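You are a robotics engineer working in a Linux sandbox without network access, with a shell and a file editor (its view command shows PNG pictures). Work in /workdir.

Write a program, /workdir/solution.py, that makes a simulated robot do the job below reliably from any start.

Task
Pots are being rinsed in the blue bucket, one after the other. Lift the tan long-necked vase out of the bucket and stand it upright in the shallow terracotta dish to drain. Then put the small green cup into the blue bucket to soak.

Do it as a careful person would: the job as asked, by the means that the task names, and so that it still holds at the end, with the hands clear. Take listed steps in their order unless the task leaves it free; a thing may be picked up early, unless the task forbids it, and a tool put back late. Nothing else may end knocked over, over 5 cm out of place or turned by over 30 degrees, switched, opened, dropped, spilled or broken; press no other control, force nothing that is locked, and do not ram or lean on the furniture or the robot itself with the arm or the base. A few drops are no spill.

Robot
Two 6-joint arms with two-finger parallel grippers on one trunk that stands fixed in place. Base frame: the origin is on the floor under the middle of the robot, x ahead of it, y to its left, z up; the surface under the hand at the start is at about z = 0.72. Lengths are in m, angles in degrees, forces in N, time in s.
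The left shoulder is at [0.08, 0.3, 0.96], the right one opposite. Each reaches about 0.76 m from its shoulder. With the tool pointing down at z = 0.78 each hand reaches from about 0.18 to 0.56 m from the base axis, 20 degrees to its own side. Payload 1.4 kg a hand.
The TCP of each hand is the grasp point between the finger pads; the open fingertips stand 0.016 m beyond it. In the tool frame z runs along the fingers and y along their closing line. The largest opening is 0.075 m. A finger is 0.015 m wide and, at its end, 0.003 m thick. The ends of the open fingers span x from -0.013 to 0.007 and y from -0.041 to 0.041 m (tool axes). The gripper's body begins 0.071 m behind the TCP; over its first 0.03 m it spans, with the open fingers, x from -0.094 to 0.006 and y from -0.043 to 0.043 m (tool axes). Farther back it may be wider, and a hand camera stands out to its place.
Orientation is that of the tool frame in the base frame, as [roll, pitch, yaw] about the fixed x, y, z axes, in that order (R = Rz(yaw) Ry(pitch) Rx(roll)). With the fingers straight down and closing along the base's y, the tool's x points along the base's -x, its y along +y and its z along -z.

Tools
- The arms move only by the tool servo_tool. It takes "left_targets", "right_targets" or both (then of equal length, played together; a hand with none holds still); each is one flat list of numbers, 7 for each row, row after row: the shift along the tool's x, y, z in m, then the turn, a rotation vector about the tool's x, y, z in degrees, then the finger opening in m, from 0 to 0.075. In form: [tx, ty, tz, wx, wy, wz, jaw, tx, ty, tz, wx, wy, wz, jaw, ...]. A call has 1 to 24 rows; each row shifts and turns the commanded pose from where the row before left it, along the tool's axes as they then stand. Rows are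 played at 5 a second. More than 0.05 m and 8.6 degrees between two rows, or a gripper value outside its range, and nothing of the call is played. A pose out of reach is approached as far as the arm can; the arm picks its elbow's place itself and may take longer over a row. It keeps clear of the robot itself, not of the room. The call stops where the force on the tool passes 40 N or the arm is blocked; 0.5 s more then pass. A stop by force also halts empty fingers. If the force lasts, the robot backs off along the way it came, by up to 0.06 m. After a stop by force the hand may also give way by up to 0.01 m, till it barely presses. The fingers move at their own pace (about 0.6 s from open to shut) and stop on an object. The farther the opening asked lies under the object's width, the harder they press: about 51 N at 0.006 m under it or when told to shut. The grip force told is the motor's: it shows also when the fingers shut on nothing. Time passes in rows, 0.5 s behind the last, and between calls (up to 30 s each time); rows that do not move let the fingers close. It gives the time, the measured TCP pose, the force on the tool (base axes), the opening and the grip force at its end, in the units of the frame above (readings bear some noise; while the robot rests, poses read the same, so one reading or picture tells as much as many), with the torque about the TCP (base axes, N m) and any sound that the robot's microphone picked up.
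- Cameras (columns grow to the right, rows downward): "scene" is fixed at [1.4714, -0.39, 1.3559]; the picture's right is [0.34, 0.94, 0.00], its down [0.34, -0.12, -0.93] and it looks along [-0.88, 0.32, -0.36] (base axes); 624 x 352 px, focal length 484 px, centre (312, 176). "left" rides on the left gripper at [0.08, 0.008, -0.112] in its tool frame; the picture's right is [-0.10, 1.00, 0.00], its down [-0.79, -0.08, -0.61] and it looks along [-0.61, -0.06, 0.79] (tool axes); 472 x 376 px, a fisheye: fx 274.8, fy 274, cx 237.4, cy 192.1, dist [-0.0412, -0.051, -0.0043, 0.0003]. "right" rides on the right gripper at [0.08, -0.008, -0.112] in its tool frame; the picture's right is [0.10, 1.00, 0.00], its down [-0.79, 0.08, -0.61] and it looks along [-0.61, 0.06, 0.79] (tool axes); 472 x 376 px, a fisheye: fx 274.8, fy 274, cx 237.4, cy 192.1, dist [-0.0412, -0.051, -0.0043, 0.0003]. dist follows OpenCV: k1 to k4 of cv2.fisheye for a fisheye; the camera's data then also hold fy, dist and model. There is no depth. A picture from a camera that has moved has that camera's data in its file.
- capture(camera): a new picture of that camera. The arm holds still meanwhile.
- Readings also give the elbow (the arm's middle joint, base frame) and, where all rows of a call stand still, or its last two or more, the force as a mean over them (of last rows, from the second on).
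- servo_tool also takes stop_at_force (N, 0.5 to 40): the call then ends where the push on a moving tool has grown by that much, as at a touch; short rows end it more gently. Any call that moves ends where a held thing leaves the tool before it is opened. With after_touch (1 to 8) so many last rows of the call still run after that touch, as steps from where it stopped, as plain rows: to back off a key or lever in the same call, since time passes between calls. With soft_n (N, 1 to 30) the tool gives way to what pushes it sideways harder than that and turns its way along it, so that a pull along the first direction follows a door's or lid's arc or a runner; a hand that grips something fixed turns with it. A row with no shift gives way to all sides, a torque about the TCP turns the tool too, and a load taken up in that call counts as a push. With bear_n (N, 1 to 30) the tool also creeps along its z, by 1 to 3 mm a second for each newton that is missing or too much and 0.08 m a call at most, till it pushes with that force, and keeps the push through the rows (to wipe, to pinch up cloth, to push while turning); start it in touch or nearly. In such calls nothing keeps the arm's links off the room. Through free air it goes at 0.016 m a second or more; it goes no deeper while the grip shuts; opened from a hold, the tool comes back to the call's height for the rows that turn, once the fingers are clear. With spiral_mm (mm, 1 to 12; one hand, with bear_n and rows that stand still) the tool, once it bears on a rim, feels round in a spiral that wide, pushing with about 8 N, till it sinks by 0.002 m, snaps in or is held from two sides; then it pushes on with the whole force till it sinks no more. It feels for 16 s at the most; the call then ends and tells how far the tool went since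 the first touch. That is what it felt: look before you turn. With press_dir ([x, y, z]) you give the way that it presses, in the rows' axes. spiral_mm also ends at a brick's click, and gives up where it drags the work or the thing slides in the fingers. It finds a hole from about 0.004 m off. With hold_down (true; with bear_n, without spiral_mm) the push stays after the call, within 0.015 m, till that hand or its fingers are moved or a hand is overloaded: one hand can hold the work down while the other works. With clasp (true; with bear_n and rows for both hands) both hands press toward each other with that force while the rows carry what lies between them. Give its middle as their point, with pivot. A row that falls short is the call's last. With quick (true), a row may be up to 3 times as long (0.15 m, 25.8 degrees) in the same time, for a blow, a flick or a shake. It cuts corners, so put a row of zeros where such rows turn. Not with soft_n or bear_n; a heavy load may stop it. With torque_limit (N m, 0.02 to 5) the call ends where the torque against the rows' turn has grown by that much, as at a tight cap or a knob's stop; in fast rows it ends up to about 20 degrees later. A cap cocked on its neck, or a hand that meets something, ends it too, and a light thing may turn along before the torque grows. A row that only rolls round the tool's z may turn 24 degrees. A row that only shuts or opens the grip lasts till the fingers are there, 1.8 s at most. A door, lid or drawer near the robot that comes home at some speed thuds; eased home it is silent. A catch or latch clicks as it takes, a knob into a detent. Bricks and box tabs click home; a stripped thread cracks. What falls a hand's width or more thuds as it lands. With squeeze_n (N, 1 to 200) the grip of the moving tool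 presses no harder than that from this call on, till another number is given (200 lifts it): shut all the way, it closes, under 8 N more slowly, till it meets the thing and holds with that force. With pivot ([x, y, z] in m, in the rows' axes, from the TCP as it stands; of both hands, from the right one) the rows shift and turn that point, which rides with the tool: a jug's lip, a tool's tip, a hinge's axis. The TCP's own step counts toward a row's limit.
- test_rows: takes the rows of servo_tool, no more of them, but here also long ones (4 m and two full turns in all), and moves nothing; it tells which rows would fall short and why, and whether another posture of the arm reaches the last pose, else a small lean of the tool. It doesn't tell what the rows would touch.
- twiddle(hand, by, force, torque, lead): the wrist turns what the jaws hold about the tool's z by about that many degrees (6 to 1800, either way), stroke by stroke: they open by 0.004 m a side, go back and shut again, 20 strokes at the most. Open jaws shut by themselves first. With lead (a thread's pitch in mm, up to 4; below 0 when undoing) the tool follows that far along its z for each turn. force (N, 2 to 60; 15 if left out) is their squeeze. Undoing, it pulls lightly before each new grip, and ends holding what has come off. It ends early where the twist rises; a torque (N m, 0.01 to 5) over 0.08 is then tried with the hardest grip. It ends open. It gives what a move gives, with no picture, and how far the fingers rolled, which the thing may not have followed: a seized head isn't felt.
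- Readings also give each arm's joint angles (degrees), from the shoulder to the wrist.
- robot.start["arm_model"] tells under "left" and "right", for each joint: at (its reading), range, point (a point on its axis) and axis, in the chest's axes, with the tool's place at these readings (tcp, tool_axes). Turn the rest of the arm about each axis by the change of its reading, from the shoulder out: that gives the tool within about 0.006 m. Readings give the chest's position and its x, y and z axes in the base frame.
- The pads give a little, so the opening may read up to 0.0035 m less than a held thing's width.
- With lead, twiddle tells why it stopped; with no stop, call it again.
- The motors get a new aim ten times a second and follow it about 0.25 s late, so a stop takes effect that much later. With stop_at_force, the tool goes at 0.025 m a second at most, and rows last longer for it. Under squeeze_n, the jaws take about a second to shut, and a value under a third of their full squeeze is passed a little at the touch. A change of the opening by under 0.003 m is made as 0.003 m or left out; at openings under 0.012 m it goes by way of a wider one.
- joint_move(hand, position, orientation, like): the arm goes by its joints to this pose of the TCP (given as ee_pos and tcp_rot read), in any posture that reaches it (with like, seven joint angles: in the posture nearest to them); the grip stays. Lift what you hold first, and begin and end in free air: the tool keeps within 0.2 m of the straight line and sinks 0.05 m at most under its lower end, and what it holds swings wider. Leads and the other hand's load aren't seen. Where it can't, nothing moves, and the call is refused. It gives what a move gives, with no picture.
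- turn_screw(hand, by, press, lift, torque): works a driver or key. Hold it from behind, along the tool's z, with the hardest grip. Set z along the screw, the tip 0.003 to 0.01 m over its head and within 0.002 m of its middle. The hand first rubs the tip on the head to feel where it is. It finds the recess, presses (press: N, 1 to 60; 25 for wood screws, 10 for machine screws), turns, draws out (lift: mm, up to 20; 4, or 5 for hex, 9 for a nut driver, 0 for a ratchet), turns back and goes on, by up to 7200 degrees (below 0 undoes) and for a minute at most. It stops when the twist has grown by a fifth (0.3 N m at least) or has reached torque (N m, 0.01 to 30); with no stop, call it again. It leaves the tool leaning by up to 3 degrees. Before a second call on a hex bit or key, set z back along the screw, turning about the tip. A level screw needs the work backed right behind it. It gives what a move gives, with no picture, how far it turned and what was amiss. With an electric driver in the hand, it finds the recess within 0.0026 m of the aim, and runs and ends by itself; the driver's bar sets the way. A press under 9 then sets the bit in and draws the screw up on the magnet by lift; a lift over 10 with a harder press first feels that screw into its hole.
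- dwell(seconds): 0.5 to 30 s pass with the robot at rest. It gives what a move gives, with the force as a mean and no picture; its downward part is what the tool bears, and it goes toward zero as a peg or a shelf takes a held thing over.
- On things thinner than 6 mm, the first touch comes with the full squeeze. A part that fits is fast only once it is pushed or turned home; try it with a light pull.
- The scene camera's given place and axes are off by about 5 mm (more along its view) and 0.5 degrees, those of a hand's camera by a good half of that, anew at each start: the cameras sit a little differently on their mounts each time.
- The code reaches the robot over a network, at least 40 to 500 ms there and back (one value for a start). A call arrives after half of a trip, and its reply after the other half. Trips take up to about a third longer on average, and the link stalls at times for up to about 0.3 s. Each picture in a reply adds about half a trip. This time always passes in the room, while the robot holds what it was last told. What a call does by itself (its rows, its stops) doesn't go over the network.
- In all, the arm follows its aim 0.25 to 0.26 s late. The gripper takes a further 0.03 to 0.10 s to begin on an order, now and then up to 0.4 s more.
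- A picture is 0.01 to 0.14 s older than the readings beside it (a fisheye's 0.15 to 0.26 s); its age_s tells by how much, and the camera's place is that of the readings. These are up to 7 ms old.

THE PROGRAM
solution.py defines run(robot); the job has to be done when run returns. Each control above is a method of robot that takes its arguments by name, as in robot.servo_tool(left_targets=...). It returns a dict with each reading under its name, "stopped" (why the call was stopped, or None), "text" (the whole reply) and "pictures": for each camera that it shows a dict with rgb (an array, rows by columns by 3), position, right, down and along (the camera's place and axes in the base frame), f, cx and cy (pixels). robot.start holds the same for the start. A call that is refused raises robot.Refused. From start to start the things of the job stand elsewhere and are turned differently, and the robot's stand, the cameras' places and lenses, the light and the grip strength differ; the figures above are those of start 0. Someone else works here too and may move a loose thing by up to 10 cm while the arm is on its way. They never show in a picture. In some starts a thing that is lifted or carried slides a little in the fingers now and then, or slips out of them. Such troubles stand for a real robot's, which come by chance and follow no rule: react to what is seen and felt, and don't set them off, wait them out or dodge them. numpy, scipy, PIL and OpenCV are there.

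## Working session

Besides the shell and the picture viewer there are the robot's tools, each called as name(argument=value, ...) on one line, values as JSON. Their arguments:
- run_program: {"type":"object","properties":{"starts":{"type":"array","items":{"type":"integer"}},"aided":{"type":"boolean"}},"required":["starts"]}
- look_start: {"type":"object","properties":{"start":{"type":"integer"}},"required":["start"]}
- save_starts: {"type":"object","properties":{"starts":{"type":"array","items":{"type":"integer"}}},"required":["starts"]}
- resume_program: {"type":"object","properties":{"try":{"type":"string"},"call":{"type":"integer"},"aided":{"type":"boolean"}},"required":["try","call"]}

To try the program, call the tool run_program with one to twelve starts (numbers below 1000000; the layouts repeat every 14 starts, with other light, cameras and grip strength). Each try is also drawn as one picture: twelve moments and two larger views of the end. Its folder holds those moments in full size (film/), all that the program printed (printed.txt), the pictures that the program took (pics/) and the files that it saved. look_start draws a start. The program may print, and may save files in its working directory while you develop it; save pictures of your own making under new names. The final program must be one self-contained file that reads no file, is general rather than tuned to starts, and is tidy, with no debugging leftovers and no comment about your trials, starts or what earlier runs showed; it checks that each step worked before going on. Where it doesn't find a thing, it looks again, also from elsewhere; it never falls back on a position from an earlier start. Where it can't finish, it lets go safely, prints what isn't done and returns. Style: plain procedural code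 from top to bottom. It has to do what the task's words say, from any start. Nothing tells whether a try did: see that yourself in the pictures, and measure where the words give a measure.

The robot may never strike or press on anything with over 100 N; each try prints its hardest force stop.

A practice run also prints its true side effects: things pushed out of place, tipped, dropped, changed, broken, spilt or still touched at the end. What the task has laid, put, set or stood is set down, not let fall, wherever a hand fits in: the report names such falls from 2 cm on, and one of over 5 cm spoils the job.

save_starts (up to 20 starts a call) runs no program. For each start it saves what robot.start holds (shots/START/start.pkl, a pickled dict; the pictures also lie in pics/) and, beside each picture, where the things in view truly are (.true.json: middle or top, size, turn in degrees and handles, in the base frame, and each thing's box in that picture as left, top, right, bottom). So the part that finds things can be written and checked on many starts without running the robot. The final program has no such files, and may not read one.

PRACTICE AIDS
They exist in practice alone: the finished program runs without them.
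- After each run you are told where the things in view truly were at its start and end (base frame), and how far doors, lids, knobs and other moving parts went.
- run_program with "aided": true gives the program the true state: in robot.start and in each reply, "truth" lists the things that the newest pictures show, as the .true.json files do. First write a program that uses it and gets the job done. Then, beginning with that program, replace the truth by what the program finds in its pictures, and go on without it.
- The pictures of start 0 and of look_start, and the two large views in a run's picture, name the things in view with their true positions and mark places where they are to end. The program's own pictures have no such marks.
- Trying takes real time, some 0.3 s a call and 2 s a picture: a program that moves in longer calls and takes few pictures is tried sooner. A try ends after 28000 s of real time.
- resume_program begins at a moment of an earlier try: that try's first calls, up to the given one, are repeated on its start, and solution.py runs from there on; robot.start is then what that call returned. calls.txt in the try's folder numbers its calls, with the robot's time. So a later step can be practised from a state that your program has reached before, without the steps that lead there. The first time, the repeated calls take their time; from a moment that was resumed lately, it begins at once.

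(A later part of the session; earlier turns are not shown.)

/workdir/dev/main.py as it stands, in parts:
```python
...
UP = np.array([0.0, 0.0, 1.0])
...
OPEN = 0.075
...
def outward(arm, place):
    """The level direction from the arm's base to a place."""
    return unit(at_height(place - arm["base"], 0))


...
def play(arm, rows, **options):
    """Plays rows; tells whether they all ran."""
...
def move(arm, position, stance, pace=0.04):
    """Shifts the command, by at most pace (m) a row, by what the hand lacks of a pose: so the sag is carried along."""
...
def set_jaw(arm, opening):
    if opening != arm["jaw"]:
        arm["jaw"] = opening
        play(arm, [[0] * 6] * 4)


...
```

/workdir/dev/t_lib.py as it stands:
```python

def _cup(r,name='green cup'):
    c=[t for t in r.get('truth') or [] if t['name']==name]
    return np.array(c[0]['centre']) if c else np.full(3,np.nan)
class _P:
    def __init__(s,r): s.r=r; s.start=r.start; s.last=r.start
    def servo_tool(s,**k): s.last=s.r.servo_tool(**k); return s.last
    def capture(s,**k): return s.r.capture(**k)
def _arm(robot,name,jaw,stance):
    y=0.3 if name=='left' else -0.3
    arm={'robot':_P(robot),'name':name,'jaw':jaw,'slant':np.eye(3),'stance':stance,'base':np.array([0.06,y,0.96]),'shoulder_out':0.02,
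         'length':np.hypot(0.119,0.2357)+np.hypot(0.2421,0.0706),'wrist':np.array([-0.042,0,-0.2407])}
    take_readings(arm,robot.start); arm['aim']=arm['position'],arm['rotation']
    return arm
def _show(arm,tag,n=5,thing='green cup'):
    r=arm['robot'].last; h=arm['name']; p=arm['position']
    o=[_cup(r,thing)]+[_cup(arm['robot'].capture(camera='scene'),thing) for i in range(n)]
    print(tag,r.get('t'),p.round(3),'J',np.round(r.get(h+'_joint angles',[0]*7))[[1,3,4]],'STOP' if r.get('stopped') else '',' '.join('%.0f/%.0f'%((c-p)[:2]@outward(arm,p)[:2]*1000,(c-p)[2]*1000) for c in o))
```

run_program(starts=[23,22,28,30,32,33], aided=true)

```text
start 23: the program ran to its end; ended at 32 s after 23 calls; force stops 0; side effects: spilled 6 ml or g; something was spilt; picture: runs/034_start23/film.png
truly, at the start (base frame, m): long-necked vase middle [0.442, -0.032, 0.829], turned -90.0 degrees; terracotta dish middle [0.571, 0.198, 0.74], turned -57.0 degrees; green cup middle [0.612, -0.182, 0.751], turned 45.0 degrees; small slop tub middle [0.442, -0.03, 0.795], turned -90.0 degrees; wooden rib middle [0.425, -0.449, 0.723], turned -90.0 degrees; rubber kidney rib middle [0.621, -0.282, 0.723], turned -110.0 degrees; wooden modeling stick middle [0.587, -0.44, 0.724], turned -85.0 degrees; water pail middle [0.728, 0.358, 0.907], turned -90.0 degrees; banding wheel head middle [0.722, -0.47, 0.796], turned to -0.0 degrees (shut 0.0, open 360.0); banding wheel middle [0.722, -0.47, 0.749], turned -90.0 degrees; throwing sponge middle [0.68, -0.04, 0.732]; wheel speed knob middle [0.722, 0.565, 0.836], turned to 0.0 degrees (shut 0.0, open 200.0)
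truly, at the end (base frame, m): long-necked vase middle [0.463, -0.067, 0.832], turned -81.0 degrees; terracotta dish middle [0.571, 0.198, 0.74], turned -57.0 degrees; green cup middle [0.612, -0.182, 0.751], turned 45.0 degrees; small slop tub middle [0.458, -0.046, 0.795], turned -80.0 degrees; wooden rib middle [0.425, -0.449, 0.723], turned -90.0 degrees; rubber kidney rib middle [0.621, -0.282, 0.723], turned -110.0 degrees; wooden modeling stick middle [0.587, -0.44, 0.724], turned -85.0 degrees; throwing sponge middle [0.68, -0.04, 0.732]; banding wheel head middle [0.722, -0.47, 0.796], turned to -0.0 degrees (shut 0.0, open 360.0); banding wheel middle [0.722, -0.47, 0.749], turned -90.0 degrees; small porcelain lump middle [0.8, 0.101, 0.75]
truly, parts that move: banding wheel head turns from 0 (shut) to 360 (open) degrees: -0 at the start, -0 to -0 on the way, -0 at the end; wheel speed knob turns from 0 (shut) to 200 (open) degrees: 0 at the start, 0 to 0 on the way, 0 at the end

start 22: the program ran to its end; ended at 40 s after 27 calls; force stops 0; side effects: spilled 16 ml or g; something was spilt; picture: runs/034_start22/film.png
truly, at the start (base frame, m): long-necked vase middle [0.441, -0.032, 0.829], turned -90.0 degrees; terracotta dish middle [0.465, 0.188, 0.74], turned -29.0 degrees; green cup middle [0.68, -0.141, 0.751], turned 72.0 degrees; small slop tub middle [0.441, -0.03, 0.795], turned -90.0 degrees; wooden rib middle [0.424, -0.449, 0.723], turned -90.0 degrees; rubber kidney rib middle [0.62, -0.282, 0.723], turned -110.0 degrees; wooden modeling stick middle [0.586, -0.44, 0.724], turned -85.0 degrees; water pail middle [0.728, 0.358, 0.907], turned -90.0 degrees; banding wheel head middle [0.721, -0.47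, 0.796], turned to -0.0 degrees (shut 0.0, open 360.0); banding wheel middle [0.721, -0.47, 0.749], turned -90.0 degrees; throwing sponge middle [0.68, -0.04, 0.732]; wheel speed knob middle [0.722, 0.565, 0.836], turned to 0.0 degrees (shut 0.0, open 200.0)
truly, at the end (base frame, m): long-necked vase middle [0.403, -0.025, 0.833], turned -124.0 degrees; terracotta dish middle [0.465, 0.188, 0.74], turned -29.0 degrees; green cup middle [0.68, -0.141, 0.751], turned 72.0 degrees; small slop tub middle [0.396, -0.021, 0.795], turned -94.0 degrees; wooden rib middle [0.424, -0.449, 0.723], turned -90.0 degrees; rubber kidney rib middle [0.62, -0.282, 0.723], turned -110.0 degrees; wooden modeling stick middle [0.586, -0.44, 0.724], turned -85.0 degrees; throwing sponge middle [0.68, -0.04, 0.732]; banding wheel head middle [0.721, -0.47, 0.796], turned to -0.0 degrees (shut 0.0, open 360.0); small porcelain lump middle [0.8, 0.101, 0.75]
truly, parts that move: banding wheel head turns from 0 (shut) to 360 (open) degrees: -0 at the start, -0 to -0 on the way, -0 at the end; wheel speed knob turns from 0 (shut) to 200 (open) degrees: 0 at the start, 0 to 0 on the way, 0 at the end

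start 28: the program ran to its end; ended at 184 s after 103 calls; force stops 1, the hardest at 40 N; side effects: spilled 16 ml or g; something was spilt; picture: runs/034_start28/film.png
truly, at the start (base frame, m): long-necked vase middle [0.439, -0.032, 0.829], turned -90.0 degrees; terracotta dish middle [0.471, 0.285, 0.74], turned -75.0 degrees; green cup middle [0.608, -0.14, 0.751], turned -13.0 degrees; small slop tub middle [0.439, -0.03, 0.795], turned -90.0 degrees; wooden rib middle [0.422, -0.449, 0.723], turned -90.0 degrees; rubber kidney rib middle [0.618, -0.282, 0.723], turned -110.0 degrees; wooden modeling stick middle [0.584, -0.44, 0.724], turned -85.0 degrees; water pail middle [0.728, 0.358, 0.907], turned -90.0 degrees; banding wheel head middle [0.719, -0.47, 0.796], turned to -0.0 degrees (shut 0.0, open 360.0); banding wheel middle [0.719, -0.47, 0.749], turned -90.0 degrees; throwing sponge middle [0.68, -0.04, 0.732]; wheel speed knob middle [0.722, 0.565, 0.836], turned to 0.0 degrees (shut 0.0, open 200.0)
truly, at the end (base frame, m): long-necked vase middle [0.467, -0.063, 0.831], turned -149.0 degrees; terracotta dish middle [0.471, 0.285, 0.74], turned -75.0 degrees; green cup middle [0.608, -0.14, 0.751], turned -13.0 degrees; small slop tub middle [0.458, -0.04, 0.795], turned -93.0 degrees; wooden rib middle [0.422, -0.449, 0.723], turned -90.0 degrees; throwing sponge middle [0.68, -0.04, 0.732]; rubber kidney rib middle [0.618, -0.282, 0.723], turned -110.0 degrees; wooden modeling stick middle [0.584, -0.44, 0.724], turned -85.0 degrees; banding wheel head middle [0.719, -0.47, 0.796], turned to -0.0 degrees (shut 0.0, open 360.0); small porcelain lump middle [0.8, 0.101, 0.75]; banding wheel middle [0.719,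 -0.47, 0.749], turned -90.0 degrees
truly, parts that move: banding wheel head turns from 0 (shut) to 360 (open) degrees: -0 at the start, -0 to -0 on the way, -0 at the end; wheel speed knob turns from 0 (shut) to 200 (open) degrees: 0 at the start, 0 to 0 on the way, 0 at the end

start 30: the program ran to its end; ended at 73 s after 50 calls; force stops 0; side effects: spilled 13 ml or g; something was spilt; picture: runs/034_start30/film.png
truly, at the start (base frame, m): long-necked vase middle [0.45, 0.017, 0.829], turned -90.0 degrees; terracotta dish middle [0.404, 0.234, 0.74], turned -30.0 degrees; green cup middle [0.583, -0.138, 0.751], turned -8.0 degrees; small slop tub middle [0.45, 0.019, 0.795], turned -90.0 degrees; wooden rib middle [0.433, -0.4, 0.723], turned -90.0 degrees; wooden modeling stick middle [0.595, -0.391, 0.724], turned -85.0 degrees; water pail middle [0.678, 0.358, 0.907], turned -90.0 degrees; rubber kidney rib middle [0.629, -0.233, 0.723], turned -110.0 degrees; banding wheel head middle [0.73, -0.421, 0.796], turned to -0.0 degrees (shut 0.0, open 360.0); throwing sponge middle [0.63, -0.04, 0.732]; wheel speed knob middle [0.672, 0.565, 0.836], turned to 0.0 degrees (shut 0.0, open 200.0); banding wheel middle [0.73, -0.421, 0.749], turned -90.0 degrees; small porcelain lump middle [0.75, 0.101, 0.75]; wheel direction switch middle [0.653, 0.647, 0.828], turned to 14.0 degrees (shut 14.0, open -14.0)
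truly, at the end (base frame, m): long-necked vase middle [0.436, 0.016, 0.833], turned -78.0 degrees; terracotta dish middle [0.404, 0.234, 0.74], turned -30.0 degrees; green cup middle [0.583, -0.138, 0.751], turned -8.0 degrees; small slop tub middle [0.449, 0.006, 0.795], turned -89.0 degrees; wooden rib middle [0.433, -0.4, 0.723], turned -90.0 degrees; throwing sponge middle [0.63, -0.04, 0.732]; wooden modeling stick middle [0.595, -0.391, 0.724], turned -85.0 degrees; rubber kidney rib middle [0.629, -0.233, 0.723], turned -110.0 degrees; small porcelain lump middle [0.75, 0.101, 0.75]; banding wheel head middle [0.73, -0.421, 0.796], turned to -0.0 degrees (shut 0.0, open 360.0); banding wheel middle [0.73, -0.421, 0.749], turned -90.0 degrees; water pail middle [0.678, 0.358, 0.907], turned -90.0 degrees
truly, parts that move: banding wheel head turns from 0 (shut) to 360 (open) degrees: -0 at the start, -0 to -0 on the way, -0 at the end; wheel speed knob turns from 0 (shut) to 200 (open) degrees: 0 at the start, 0 to 0 on the way, 0 at the end; wheel direction switch turns from 14 (shut) to -14 (open) degrees: 14 at the start, 14 to 14 on the way, 14 at the end

start 32: the program ran to its end; ended at 218 s after 140 calls; force stops 0; side effects: spilled 4 ml or g; something was spilt; picture: runs/034_start32/film.png
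truly, at the start (base frame, m): long-necked vase middle [0.55, 0.01, 0.829], turned -90.0 degrees; terracotta dish middle [0.491, 0.226, 0.74], turned -75.0 degrees; green cup middle [0.689, -0.122, 0.751], turned 138.0 degrees; small slop tub middle [0.55, 0.012, 0.795], turned -90.0 degrees; wooden rib middle [0.533, -0.407, 0.723], turned -90.0 degrees; wooden modeling stick middle [0.695, -0.398, 0.724], turned -85.0 degrees; rubber kidney rib middle [0.729, -0.24, 0.723], turned -110.0 degrees; water pail middle [0.778, 0.358, 0.907], turned -90.0 degrees; throwing sponge middle [0.73, -0.04, 0.732]
truly, at the end (base frame, m): long-necked vase middle [0.59, -0.009, 0.831], turned -83.0 degrees; terracotta dish middle [0.491, 0.226, 0.74], turned -75.0 degrees; green cup middle [0.689, -0.122, 0.751], turned 138.0 degrees; small slop tub middle [0.567, -0.009, 0.795], turned -94.0 degrees; wooden rib middle [0.533, -0.407, 0.723], turned -90.0 degrees; throwing sponge middle [0.73, -0.04, 0.732]; small porcelain lump middle [0.85, 0.101, 0.75]; rubber kidney rib middle [0.729, -0.24, 0.723], turned -110.0 degrees; wooden modeling stick middle [0.695, -0.398, 0.724], turned -85.0 degrees; water pail middle [0.778, 0.358, 0.907], turned -90.0 degrees

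start 33: the program ran to its end; ended at 132 s after 83 calls; force stops 0; side effects: none; picture: runs/034_start33/film.png
truly, at the start (base frame, m): long-necked vase middle [0.433, -0.082, 0.829], turned -90.0 degrees; terracotta dish middle [0.481, 0.129, 0.74], turned 19.0 degrees; green cup middle [0.603, -0.163, 0.751], turned -121.0 degrees; small slop tub middle [0.433, -0.08, 0.795], turned -90.0 degrees; wooden rib middle [0.416, -0.499, 0.723], turned -90.0 degrees; rubber kidney rib middle [0.612, -0.332, 0.723], turned -110.0 degrees; wooden modeling stick middle [0.578, -0.49, 0.724], turned -85.0 degrees; water pail middle [0.728, 0.308, 0.907], turned -90.0 degrees; throwing sponge middle [0.68, -0.09, 0.732]; banding wheel head middle [0.713, -0.52, 0.796], turned to -0.0 degrees (shut 0.0, open 360.0); wheel speed knob middle [0.722, 0.515, 0.836], turned to 0.0 degrees (shut 0.0, open 200.0); banding wheel middle [0.713, -0.52, 0.749], turned -90.0 degrees; wheel direction switch middle [0.703, 0.597, 0.828], turned to 14.0 degrees (shut 14.0, open -14.0)
truly, at the end (base frame, m): long-necked vase middle [0.421, -0.071, 0.832], turned -96.0 degrees; terracotta dish middle [0.481, 0.129, 0.74], turned 19.0 degrees; green cup middle [0.603, -0.163, 0.751], turned -121.0 degrees; small slop tub middle [0.435, -0.085, 0.795], turned -92.0 degrees; wooden rib middle [0.416, -0.499, 0.723], turned -90.0 degrees; rubber kidney rib middle [0.612, -0.332, 0.723], turned -110.0 degrees; throwing sponge middle [0.68, -0.09, 0.732]; wooden modeling stick middle [0.578, -0.49, 0.724], turned -85.0 degrees; banding wheel head middle [0.713, -0.52, 0.796], turned to -0.0 degrees (shut 0.0, open 360.0); banding wheel middle [0.713, -0.52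, 0.749], turned -90.0 degrees; small porcelain lump middle [0.8, 0.051, 0.75]
truly, parts that move: banding wheel head turns from 0 (shut) to 360 (open) degrees: -0 at the start, -0 to -0 on the way, -0 at the end; wheel speed knob turns from 0 (shut) to 200 (open) degrees: 0 at the start, 0 to 0 on the way, 0 at the end; wheel direction switch turns from 14 (shut) to -14 (open) degrees: 14 at the start, 14 to 14 on the way, 14 at the end
```

```bash
cd /workdir; wc -l runs/034*/res.txt; cat runs/034*/res.txt | awk '{n[$1]++; if($5+$6>=4) j[$1]++; if ($5+$6>=2) k[$1]++} END{for(v in n) print v,n[v],j[v],k[v]}'; grep -H . runs/034*/res.txt | awk '$5+$6+$7>=4' | cut -c10-
```

```text
   2 runs/034_start22/res.txt
   2 runs/034_start23/res.txt
  16 runs/034_start28/res.txt
   7 runs/034_start30/res.txt
  23 runs/034_start32/res.txt
  13 runs/034_start33/res.txt
  63 total
step 18 2 2
direct 24 1 1
soft 21 2 3
start22/res.txt:soft 173.3 6.6 -6.5 17 0 35 3 5 11 0.0335
start23/res.txt:soft 175.2 -0.2 0.3 18 4 2 2 8 27 0.0348
start28/res.txt:step 168.2 12.2 4.4 8 1 23 3 1 7 0.0323
start30/res.txt:direct 169.8 7.5 1.3 0 12 13 3 1 18 0.0348
start32/res.txt:step 175.2 14.3 5.6 13 0 0 4 2 2 0.034
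start32/res.txt:soft 174.6 -4.0 4.8 1 1 20 2 2 29 0.0347
start33/res.txt:direct 177.9 13.3 -8.8 0 1 4 2 2 24 0.0342
```

```bash
cd /workdir && grep -H . runs/034*/res.txt | sed 's/runs.034_start//; s/.res.txt:/ /'
```

```text
22 direct 173.0 14.5 1.7 0 0 0 2 2 3 0.0342
22 soft 173.3 6.6 -6.5 17 0 35 3 5 11 0.0335
23 direct 166.2 9.3 0.9 0 0 0 2 2 2 0.0348
23 soft 175.2 -0.2 0.3 18 4 2 2 8 27 0.0348
28 direct 172.1 6.7 -4.2 0 0 0 2 3 3 0.0332
28 soft 177.3 10.8 5.4 0 0 0 3 2 2 0.0331
28 step 172.2 -4.5 -3.6 0 0 0 2 3 3 0.0346
28 direct 172.2 -4.4 3.0 0 0 0 3 3 3 0.0349
28 soft 170.2 8.0 -7.4 0 0 0 3 2 2 0.0329
28 step 179.4 16.1 6.4 0 0 0 3 3 2 0.033
28 direct 182.1 13.3 -8.4 0 0 0 2 3 3 0.033
28 soft 170.5 -1.1 0.1 0 0 0 3 3 2 0.0349
28 step 173.8 10.7 -0.1 0 0 0 2 3 3 0.0328
28 direct 170.6 -3.1 -4.1 0 0 0 3 3 3 0.0353
28 soft 187.1 -4.8 2.1 0 0 0 3 2 2 0.0354
28 step 186.3 6.0 -0.2 0 0 0 2 2 2 0.0342
28 direct 168.7 12.4 -3.5 0 0 0 2 3 3 0.0324
28 soft 176.2 1.3 -0.8 0 0 0 3 3 3 0.034
28 step 168.2 12.2 4.4 8 1 23 3 1 7 0.0323
28 direct 174.7 -43.5 20.3 0 0 0 28 28 28 0.0
30 direct 165.8 -0.1 3.8 0 0 0 2 2 2 0.0365
30 soft 164.7 1.4 -6.6 0 0 0 2 3 3 0.036
30 step 176.8 10.3 1.1 0 0 0 3 3 3 0.034
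30 direct 178.6 8.5 -4.7 0 0 0 3 3 3 0.0345
30 soft 181.0 9.2 -4.0 0 0 0 3 3 3 0.0345
30 step 178.7 -2.4 -1.3 0 0 0 3 3 3 0.0345
30 direct 169.8 7.5 1.3 0 12 13 3 1 18 0.0348
32 direct 177.7 11.8 1.8 0 0 0 2 2 2 0.034
32 soft 184.0 -2.1 -0.3 0 0 0 2 2 3 0.0364
32 step 175.6 13.7 1.1 0 0 0 3 3 2 0.0343
32 direct 180.5 19.6 -8.2 0 0 0 3 4 3 0.0333
32 soft 168.1 4.1 3.3 0 0 0 3 3 3 0.0354
32 step 181.8 -7.9 2.5 0 0 0 3 4 4 0.035
32 direct 171.6 3.0 1.3 0 0 0 4 3 3 0.0347
32 soft 180.6 -2.3 4.0 1 0 0 3 3 3 0.036
32 step 178.6 0.5 -2.4 0 0 0 3 3 3 0.035
32 direct 183.0 3.7 5.4 0 0 0 3 2 2 0.0357
32 soft 179.9 0.7 -10.4 0 0 0 2 3 3 0.0347
32 step 181.5 -8.7 8.8 1 0 0 3 4 3 0.0333
32 direct 180.4 4.6 -3.2 0 0 0 3 4 2 0.0354
32 soft 189.1 -0.2 -2.2 0 0 0 3 3 3 0.0367
32 step 169.0 14.3 -1.7 0 0 0 3 3 3 0.0333
32 direct 178.4 1.3 0.6 0 0 0 3 2 2 0.0357
32 soft 170.4 4.4 -1.9 0 0 0 2 3 3 0.0347
32 step 177.6 11.5 0.4 0 0 0 3 2 2 0.0343
32 direct 183.1 0.5 3.8 0 0 0 2 1 3 0.036
32 soft 183.6 -9.9 -6.8 0 0 0 3 4 4 0.0343
32 step 175.2 14.3 5.6 13 0 0 4 2 2 0.034
32 direct 176.4 17.0 -2.4 0 0 0 2 2 2 0.0333
32 soft 174.6 -4.0 4.8 1 1 20 2 2 29 0.0347
33 direct 176.4 1.6 1.9 0 0 0 2 2 2 0.0354
33 soft 174.8 -4.1 2.9 0 0 0 2 3 3 0.0348
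33 step 168.7 14.0 -4.3 0 0 0 3 3 3 0.0333
33 direct 175.0 4.5 0.3 0 0 0 3 3 3 0.0351
33 soft 176.1 -4.6 -0.7 0 0 0 3 3 3 0.0345
33 step 171.7 2.6 -0.0 0 0 0 3 2 2 0.0351
33 direct 178.1 7.7 -0.0 0 0 0 2 3 3 0.0351
33 soft 177.1 -1.4 1.6 0 0 0 3 3 3 0.0345
33 step 183.5 5.6 -1.0 0 0 0 3 3 3 0.0357
33 direct 170.4 11.1 3.9 0 0 0 3 2 2 0.0336
33 soft 181.7 3.0 -8.5 0 0 0 2 2 2 0.0342
33 step 180.8 13.3 7.1 0 0 0 2 2 2 0.0333
33 direct 177.9 13.3 -8.8 0 1 4 2 2 24 0.0342
```

```bash
cd /workdir && dev/tr 018_start23 150 | grep -E "shut_jaw|lift/climb" | head -4; cat > dev/t1.py <<'E'
def run(robot):
    arm=_arm(robot,'left',0,None); p0=arm['position'].copy(); ah=outward(arm,p0); side=np.cross(UP,ah); R=arm['rotation'].copy()
    def st():
        T={t['name']:t for t in arm['robot'].last['truth']}; v,t=T['long-necked vase'],T['small slop tub']
        return np.array(v['centre']),np.array(t['centre']),v['tilt'],v['foot_top_z'][0]
    last=st()[1]
    def go(d,n):
        nonlocal last
        o=[]
        for i in range(n):
            play(arm,[[*(d@R),0,0,0]]); v,t,tl,z=st(); e=arm['position']-p0; j=np.linalg.norm(t-last)*1000; last=t
            o.append('%.0f,%.0f:%d%s'%(e@ah*1000,e@side*1000,tl,' POP%.0f'%j if j>2.5 else ''))
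        print(' '.join(o))
    for rep in range(3):
        go(0.002*side,7); go(-0.002*side,10); go(0.002*side,3)
    go(-0.002*ah,5)
    for rep in range(4):
        go(0.002*side,7); go(-0.002*side,10); go(0.002*side,3)
E
cat dev/main.py dev/t_lib.py dev/t1.py > solution.py
```

```text
 15 19.4 grasp_vase/grasp/shut_jaw l 0.447 -0.030 0.884 lag 2 -1 -0 o0.0355 Fz1 vase(0.438 -0.034 z0.722 t2)
 16 20.8 grasp_vase/grasp/shut_jaw l 0.447 -0.030 0.884 lag 2 -1 -0 o0.0348 Fz1
 17 21.7 lift/climb l 0.448 -0.029 0.885 lag 1 -2 7 o0.0348 Fz-2 vase(0.438 -0.034 z0.722 t3)
 18 22.7 lift/climb l 0.447 -0.029 0.888 lag 1 -3 12 o0.0348 Fz-4 vase(0.438 -0.033 z0.724 t4)
```

resume_program(try="018_start23", call=16, aided=true)

```text
start 23: the program ran to its end; ended at 131 s after 145 calls; force stops 0; side effects: neck vase is still touched; picture: runs/035_start23/film.png
truly, at the start (base frame, m): long-necked vase middle [0.442, -0.032, 0.829], turned -90.0 degrees; terracotta dish middle [0.571, 0.198, 0.74], turned -57.0 degrees; green cup middle [0.612, -0.182, 0.751], turned 45.0 degrees; small slop tub middle [0.442, -0.03, 0.795], turned -90.0 degrees; wooden rib middle [0.425, -0.449, 0.723], turned -90.0 degrees; rubber kidney rib middle [0.621, -0.282, 0.723], turned -110.0 degrees; wooden modeling stick middle [0.587, -0.44, 0.724], turned -85.0 degrees; water pail middle [0.728, 0.358, 0.907], turned -90.0 degrees; banding wheel head middle [0.722, -0.47, 0.796], turned to -0.0 degrees (shut 0.0, open 360.0); banding wheel middle [0.722, -0.47, 0.749], turned -90.0 degrees; throwing sponge middle [0.68, -0.04, 0.732]; wheel speed knob middle [0.722, 0.565, 0.836], turned to 0.0 degrees (shut 0.0, open 200.0)
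truly, at the end (base frame, m): long-necked vase middle [0.437, -0.029, 0.829], turned -88.0 degrees; terracotta dish middle [0.571, 0.198, 0.74], turned -57.0 degrees; green cup middle [0.612, -0.182, 0.751], turned 45.0 degrees; small slop tub middle [0.442, -0.03, 0.795], turned -90.0 degrees; wooden rib middle [0.425, -0.449, 0.723], turned -90.0 degrees; rubber kidney rib middle [0.621, -0.282, 0.723], turned -110.0 degrees; wooden modeling stick middle [0.587, -0.44, 0.724], turned -85.0 degrees; throwing sponge middle [0.68, -0.04, 0.732]; banding wheel head middle [0.722, -0.47, 0.796], turned to -0.0 degrees (shut 0.0, open 360.0); banding wheel middle [0.722, -0.47, 0.749], turned -90.0 degrees; small porcelain lump middle [0.8, 0.101, 0.75]
truly, parts that move: banding wheel head turns from 0 (shut) to 360 (open) degrees: -0 at the start, -0 to -0 on the way, -0 at the end; wheel speed knob turns from 0 (shut) to 200 (open) degrees: 0 at the start, 0 to 0 on the way, 0 at the end
-0,1:2 -0,3:2 0,6:2 0,7:2 0,9:2 0,11:2 0,12:2
0,12:2 0,10:2 0,10:2 0,8:2 0,6:2 0,4:2 0,3:2 0,-0:2 0,-1:2 0,-2:2
0,-2:2 0,0:2 0,1:2
1,2:2 1,3:2 1,5:2 0,8:2 0,10:2 1,11:2 1,13:2
1,12:2 1,11:2 1,10:2 1,7:2 1,6:2 1,4:2 1,2:2 1,-0:2 1,-1:2 0,-2:2
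1,-2:2 1,-1:2 1,1:2
1,1:2 1,4:2 1,6:2 1,8:2 1,10:2 1,11:2 1,13:2
1,12:2 1,11:2 1,10:2 1,7:2 1,6:2 1,4:2 1,2:2 1,-0:2 1,-1:2 1,-2:2
1,-2:2 1,-0:2 1,1:2
1,1:2 1,1:2 -0,1:2 -2,1:2 -3,1:1
-4,2:1 -4,3:1 -4,5:1 -4,8:1 -4,9:2 -4,10:2 -4,12:2
-4,11:2 -4,10:2 -4,9:2 -4,8:2 -4,7:2 -5,5:2 -5,3:2 -5,1:2 -5,1:2 -5,-0:2
-5,-0:2 -5,1:2 -5,2:2
-5,3:2 -5,4:2 -5,5:2 -5,8:2 -5,9:2 -5,10:2 -5,11:2
-5,11:2 -5,10:2 -5,9:2 -5,7:2 -5,6:2 -5,5:2 -5,4:2 -5,2:2 -5,1:2 -5,1:2
-5,1:2 -5,1:2 -5,3:2
-5,3:2 -5,4:2 -5,6:2 -5,8:2 -5,9:2 -6,10:2 -6,11:2
-6,11:2 -6,9:2 -5,8:2 -6,8:2 -5,5:2 -6,3:2 -6,2:2 -6,2:2 -5,1:2 -5,1:2
-5,1:2 -5,1:2 -6,3:2
-6,3:2 -5,4:1 -6,6:1 -6,8:1 -6,9:1 -6,10:2 -6,11:2
-6,11:2 -6,10:2 -5,8:2 -6,7:2 -6,5:2 -6,4:2 -6,3:2 -6,2:2 -6,2:2 -6,1:2
-6,1:2 -6,2:2 -6,3:2
```

```bash
cd /workdir && dev/tr 018_start23 150 | grep -E "let_go" | head -2; cat > dev/t1.py <<'E'
def run(robot):
    arm=_arm(robot,'left',OPEN,None); p0=arm['position'].copy(); ah=outward(arm,p0); side=np.cross(UP,ah); rng=np.random.default_rng(1)
    def st():
        T={t['name']:t for t in arm['robot'].last['truth']}; v=T['long-necked vase']
        return np.array(v['centre']),v['tilt']
    rel=p0-st()[0]; o=[]; ref=st()[0]
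    for k in range(90):
        d=rng.uniform(-0.003,0.012)*UP+rng.uniform(-0.004,0.01)*ah+rng.uniform(-0.005,0.005)*side
        move(arm,st()[0]+rel+d,(ah,60),0.02); v0=st()[0]
        arm['jaw']=0; play(arm,[[0]*6]*4); v1,t1=st()
        set_jaw(arm,OPEN); v2,t2=st()
        o.append('%d/%.0f/%.0f'%(t1,np.linalg.norm(v1-v0)*1000,np.linalg.norm(v2-v1)*1000))
        if t2>10: print('tipped'); break
    print(' '.join(o))
E
cat dev/main.py dev/t_lib.py dev/t1.py > solution.py
```

```text
 59 62.5 let_go/set_jaw l 0.564 0.195 0.891 lag -0 2 -8 o0.0744 Fz2 vase(0.562 0.187 z0.727 t0)
 60 64.8 let_go l 0.522 0.204 0.964 lag 2 1 9 o0.0744 Fz-2
```

resume_program(try="018_start23", call=59, aided=true)

```text
start 23: the program ran to its end; ended at 456 s after 270 calls; force stops 0; side effects: none; picture: runs/036_start23/film.png
truly, at the start (base frame, m): long-necked vase middle [0.442, -0.032, 0.829], turned -90.0 degrees; terracotta dish middle [0.571, 0.198, 0.74], turned -57.0 degrees; green cup middle [0.612, -0.182, 0.751], turned 45.0 degrees; small slop tub middle [0.442, -0.03, 0.795], turned -90.0 degrees; wooden rib middle [0.425, -0.449, 0.723], turned -90.0 degrees; rubber kidney rib middle [0.621, -0.282, 0.723], turned -110.0 degrees; wooden modeling stick middle [0.587, -0.44, 0.724], turned -85.0 degrees; water pail middle [0.728, 0.358, 0.907], turned -90.0 degrees; banding wheel head middle [0.722, -0.47, 0.796], turned to -0.0 degrees (shut 0.0, open 360.0); banding wheel middle [0.722, -0.47, 0.749], turned -90.0 degrees; throwing sponge middle [0.68, -0.04, 0.732]; wheel speed knob middle [0.722, 0.565, 0.836], turned to 0.0 degrees (shut 0.0, open 200.0)
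truly, at the end (base frame, m): long-necked vase middle [0.558, 0.201, 0.831], turned -54.0 degrees; terracotta dish middle [0.571, 0.198, 0.74], turned -57.0 degrees; green cup middle [0.612, -0.182, 0.751], turned 45.0 degrees; small slop tub middle [0.438, -0.027, 0.795], turned -88.0 degrees; wooden rib middle [0.425, -0.449, 0.723], turned -90.0 degrees; water pail middle [0.728, 0.358, 0.907], turned -90.0 degrees; rubber kidney rib middle [0.621, -0.282, 0.723], turned -110.0 degrees; wooden modeling stick middle [0.587, -0.44, 0.724], turned -85.0 degrees; small porcelain lump middle [0.8, 0.101, 0.75]; throwing sponge middle [0.68, -0.04, 0.732]; banding wheel head middle [0.722, -0.47, 0.796], turned to -0.0 degrees (shut 0.0, open 360.0); banding wheel middle [0.722, -0.47, 0.749], turned -90.0 degrees; wheel speed knob middle [0.722, 0.565, 0.836], turned to 0.0 degrees (shut 0.0, open 200.0); large porcelain lump middle [0.961, 0.079, 0.757]
truly, parts that move: banding wheel head turns from 0 (shut) to 360 (open) degrees: -0 at the start, -0 to -0 on the way, -0 at the end; wheel speed knob turns from 0 (shut) to 200 (open) degrees: 0 at the start, 0 to 0 on the way, 0 at the end
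1/2/2 1/1/1 1/2/2 1/2/2 1/2/2 1/2/2 2/3/3 2/5/3 2/3/3 2/4/4 2/4/4 2/4/4 2/4/4 2/3/3 2/4/4 2/6/3 1/3/3 2/4/3 2/6/3 2/3/3 2/3/3 1/2/2 1/3/3 2/3/3 1/3/3 2/4/4 2/4/4 1/3/3 2/3/3 1/3/3 1/3/3 1/3/2 1/2/2 1/2/2 2/3/3 1/3/3 1/1/1 2/3/3 1/3/3 1/2/2 1/3/3 1/3/3 1/3/3 1/3/2 2/3/3 2/3/3 1/2/2 1/1/1 0/1/1 0/1/1 0/1/1 2/3/3 1/3/3 2/4/4 2/4/4 2/4/4 2/4/3 1/2/2 1/1/1 0/0/0 1/1/1 1/1/1 2/4/4 2/3/3 1/1/1 1/1/1 1/2/2 2/3/3 1/3/3 1/2/2 1/2/2 2/3/3 2/3/3 2/4/4 1/3/3 1/2/2 1/2/2 2/3/3 2/3/3 0/1/1 1/2/2 1/2/2 2/3/3 1/1/1 1/1/1 1/2/2 1/1/1 1/1/1 1/1/1 1/1/1
```

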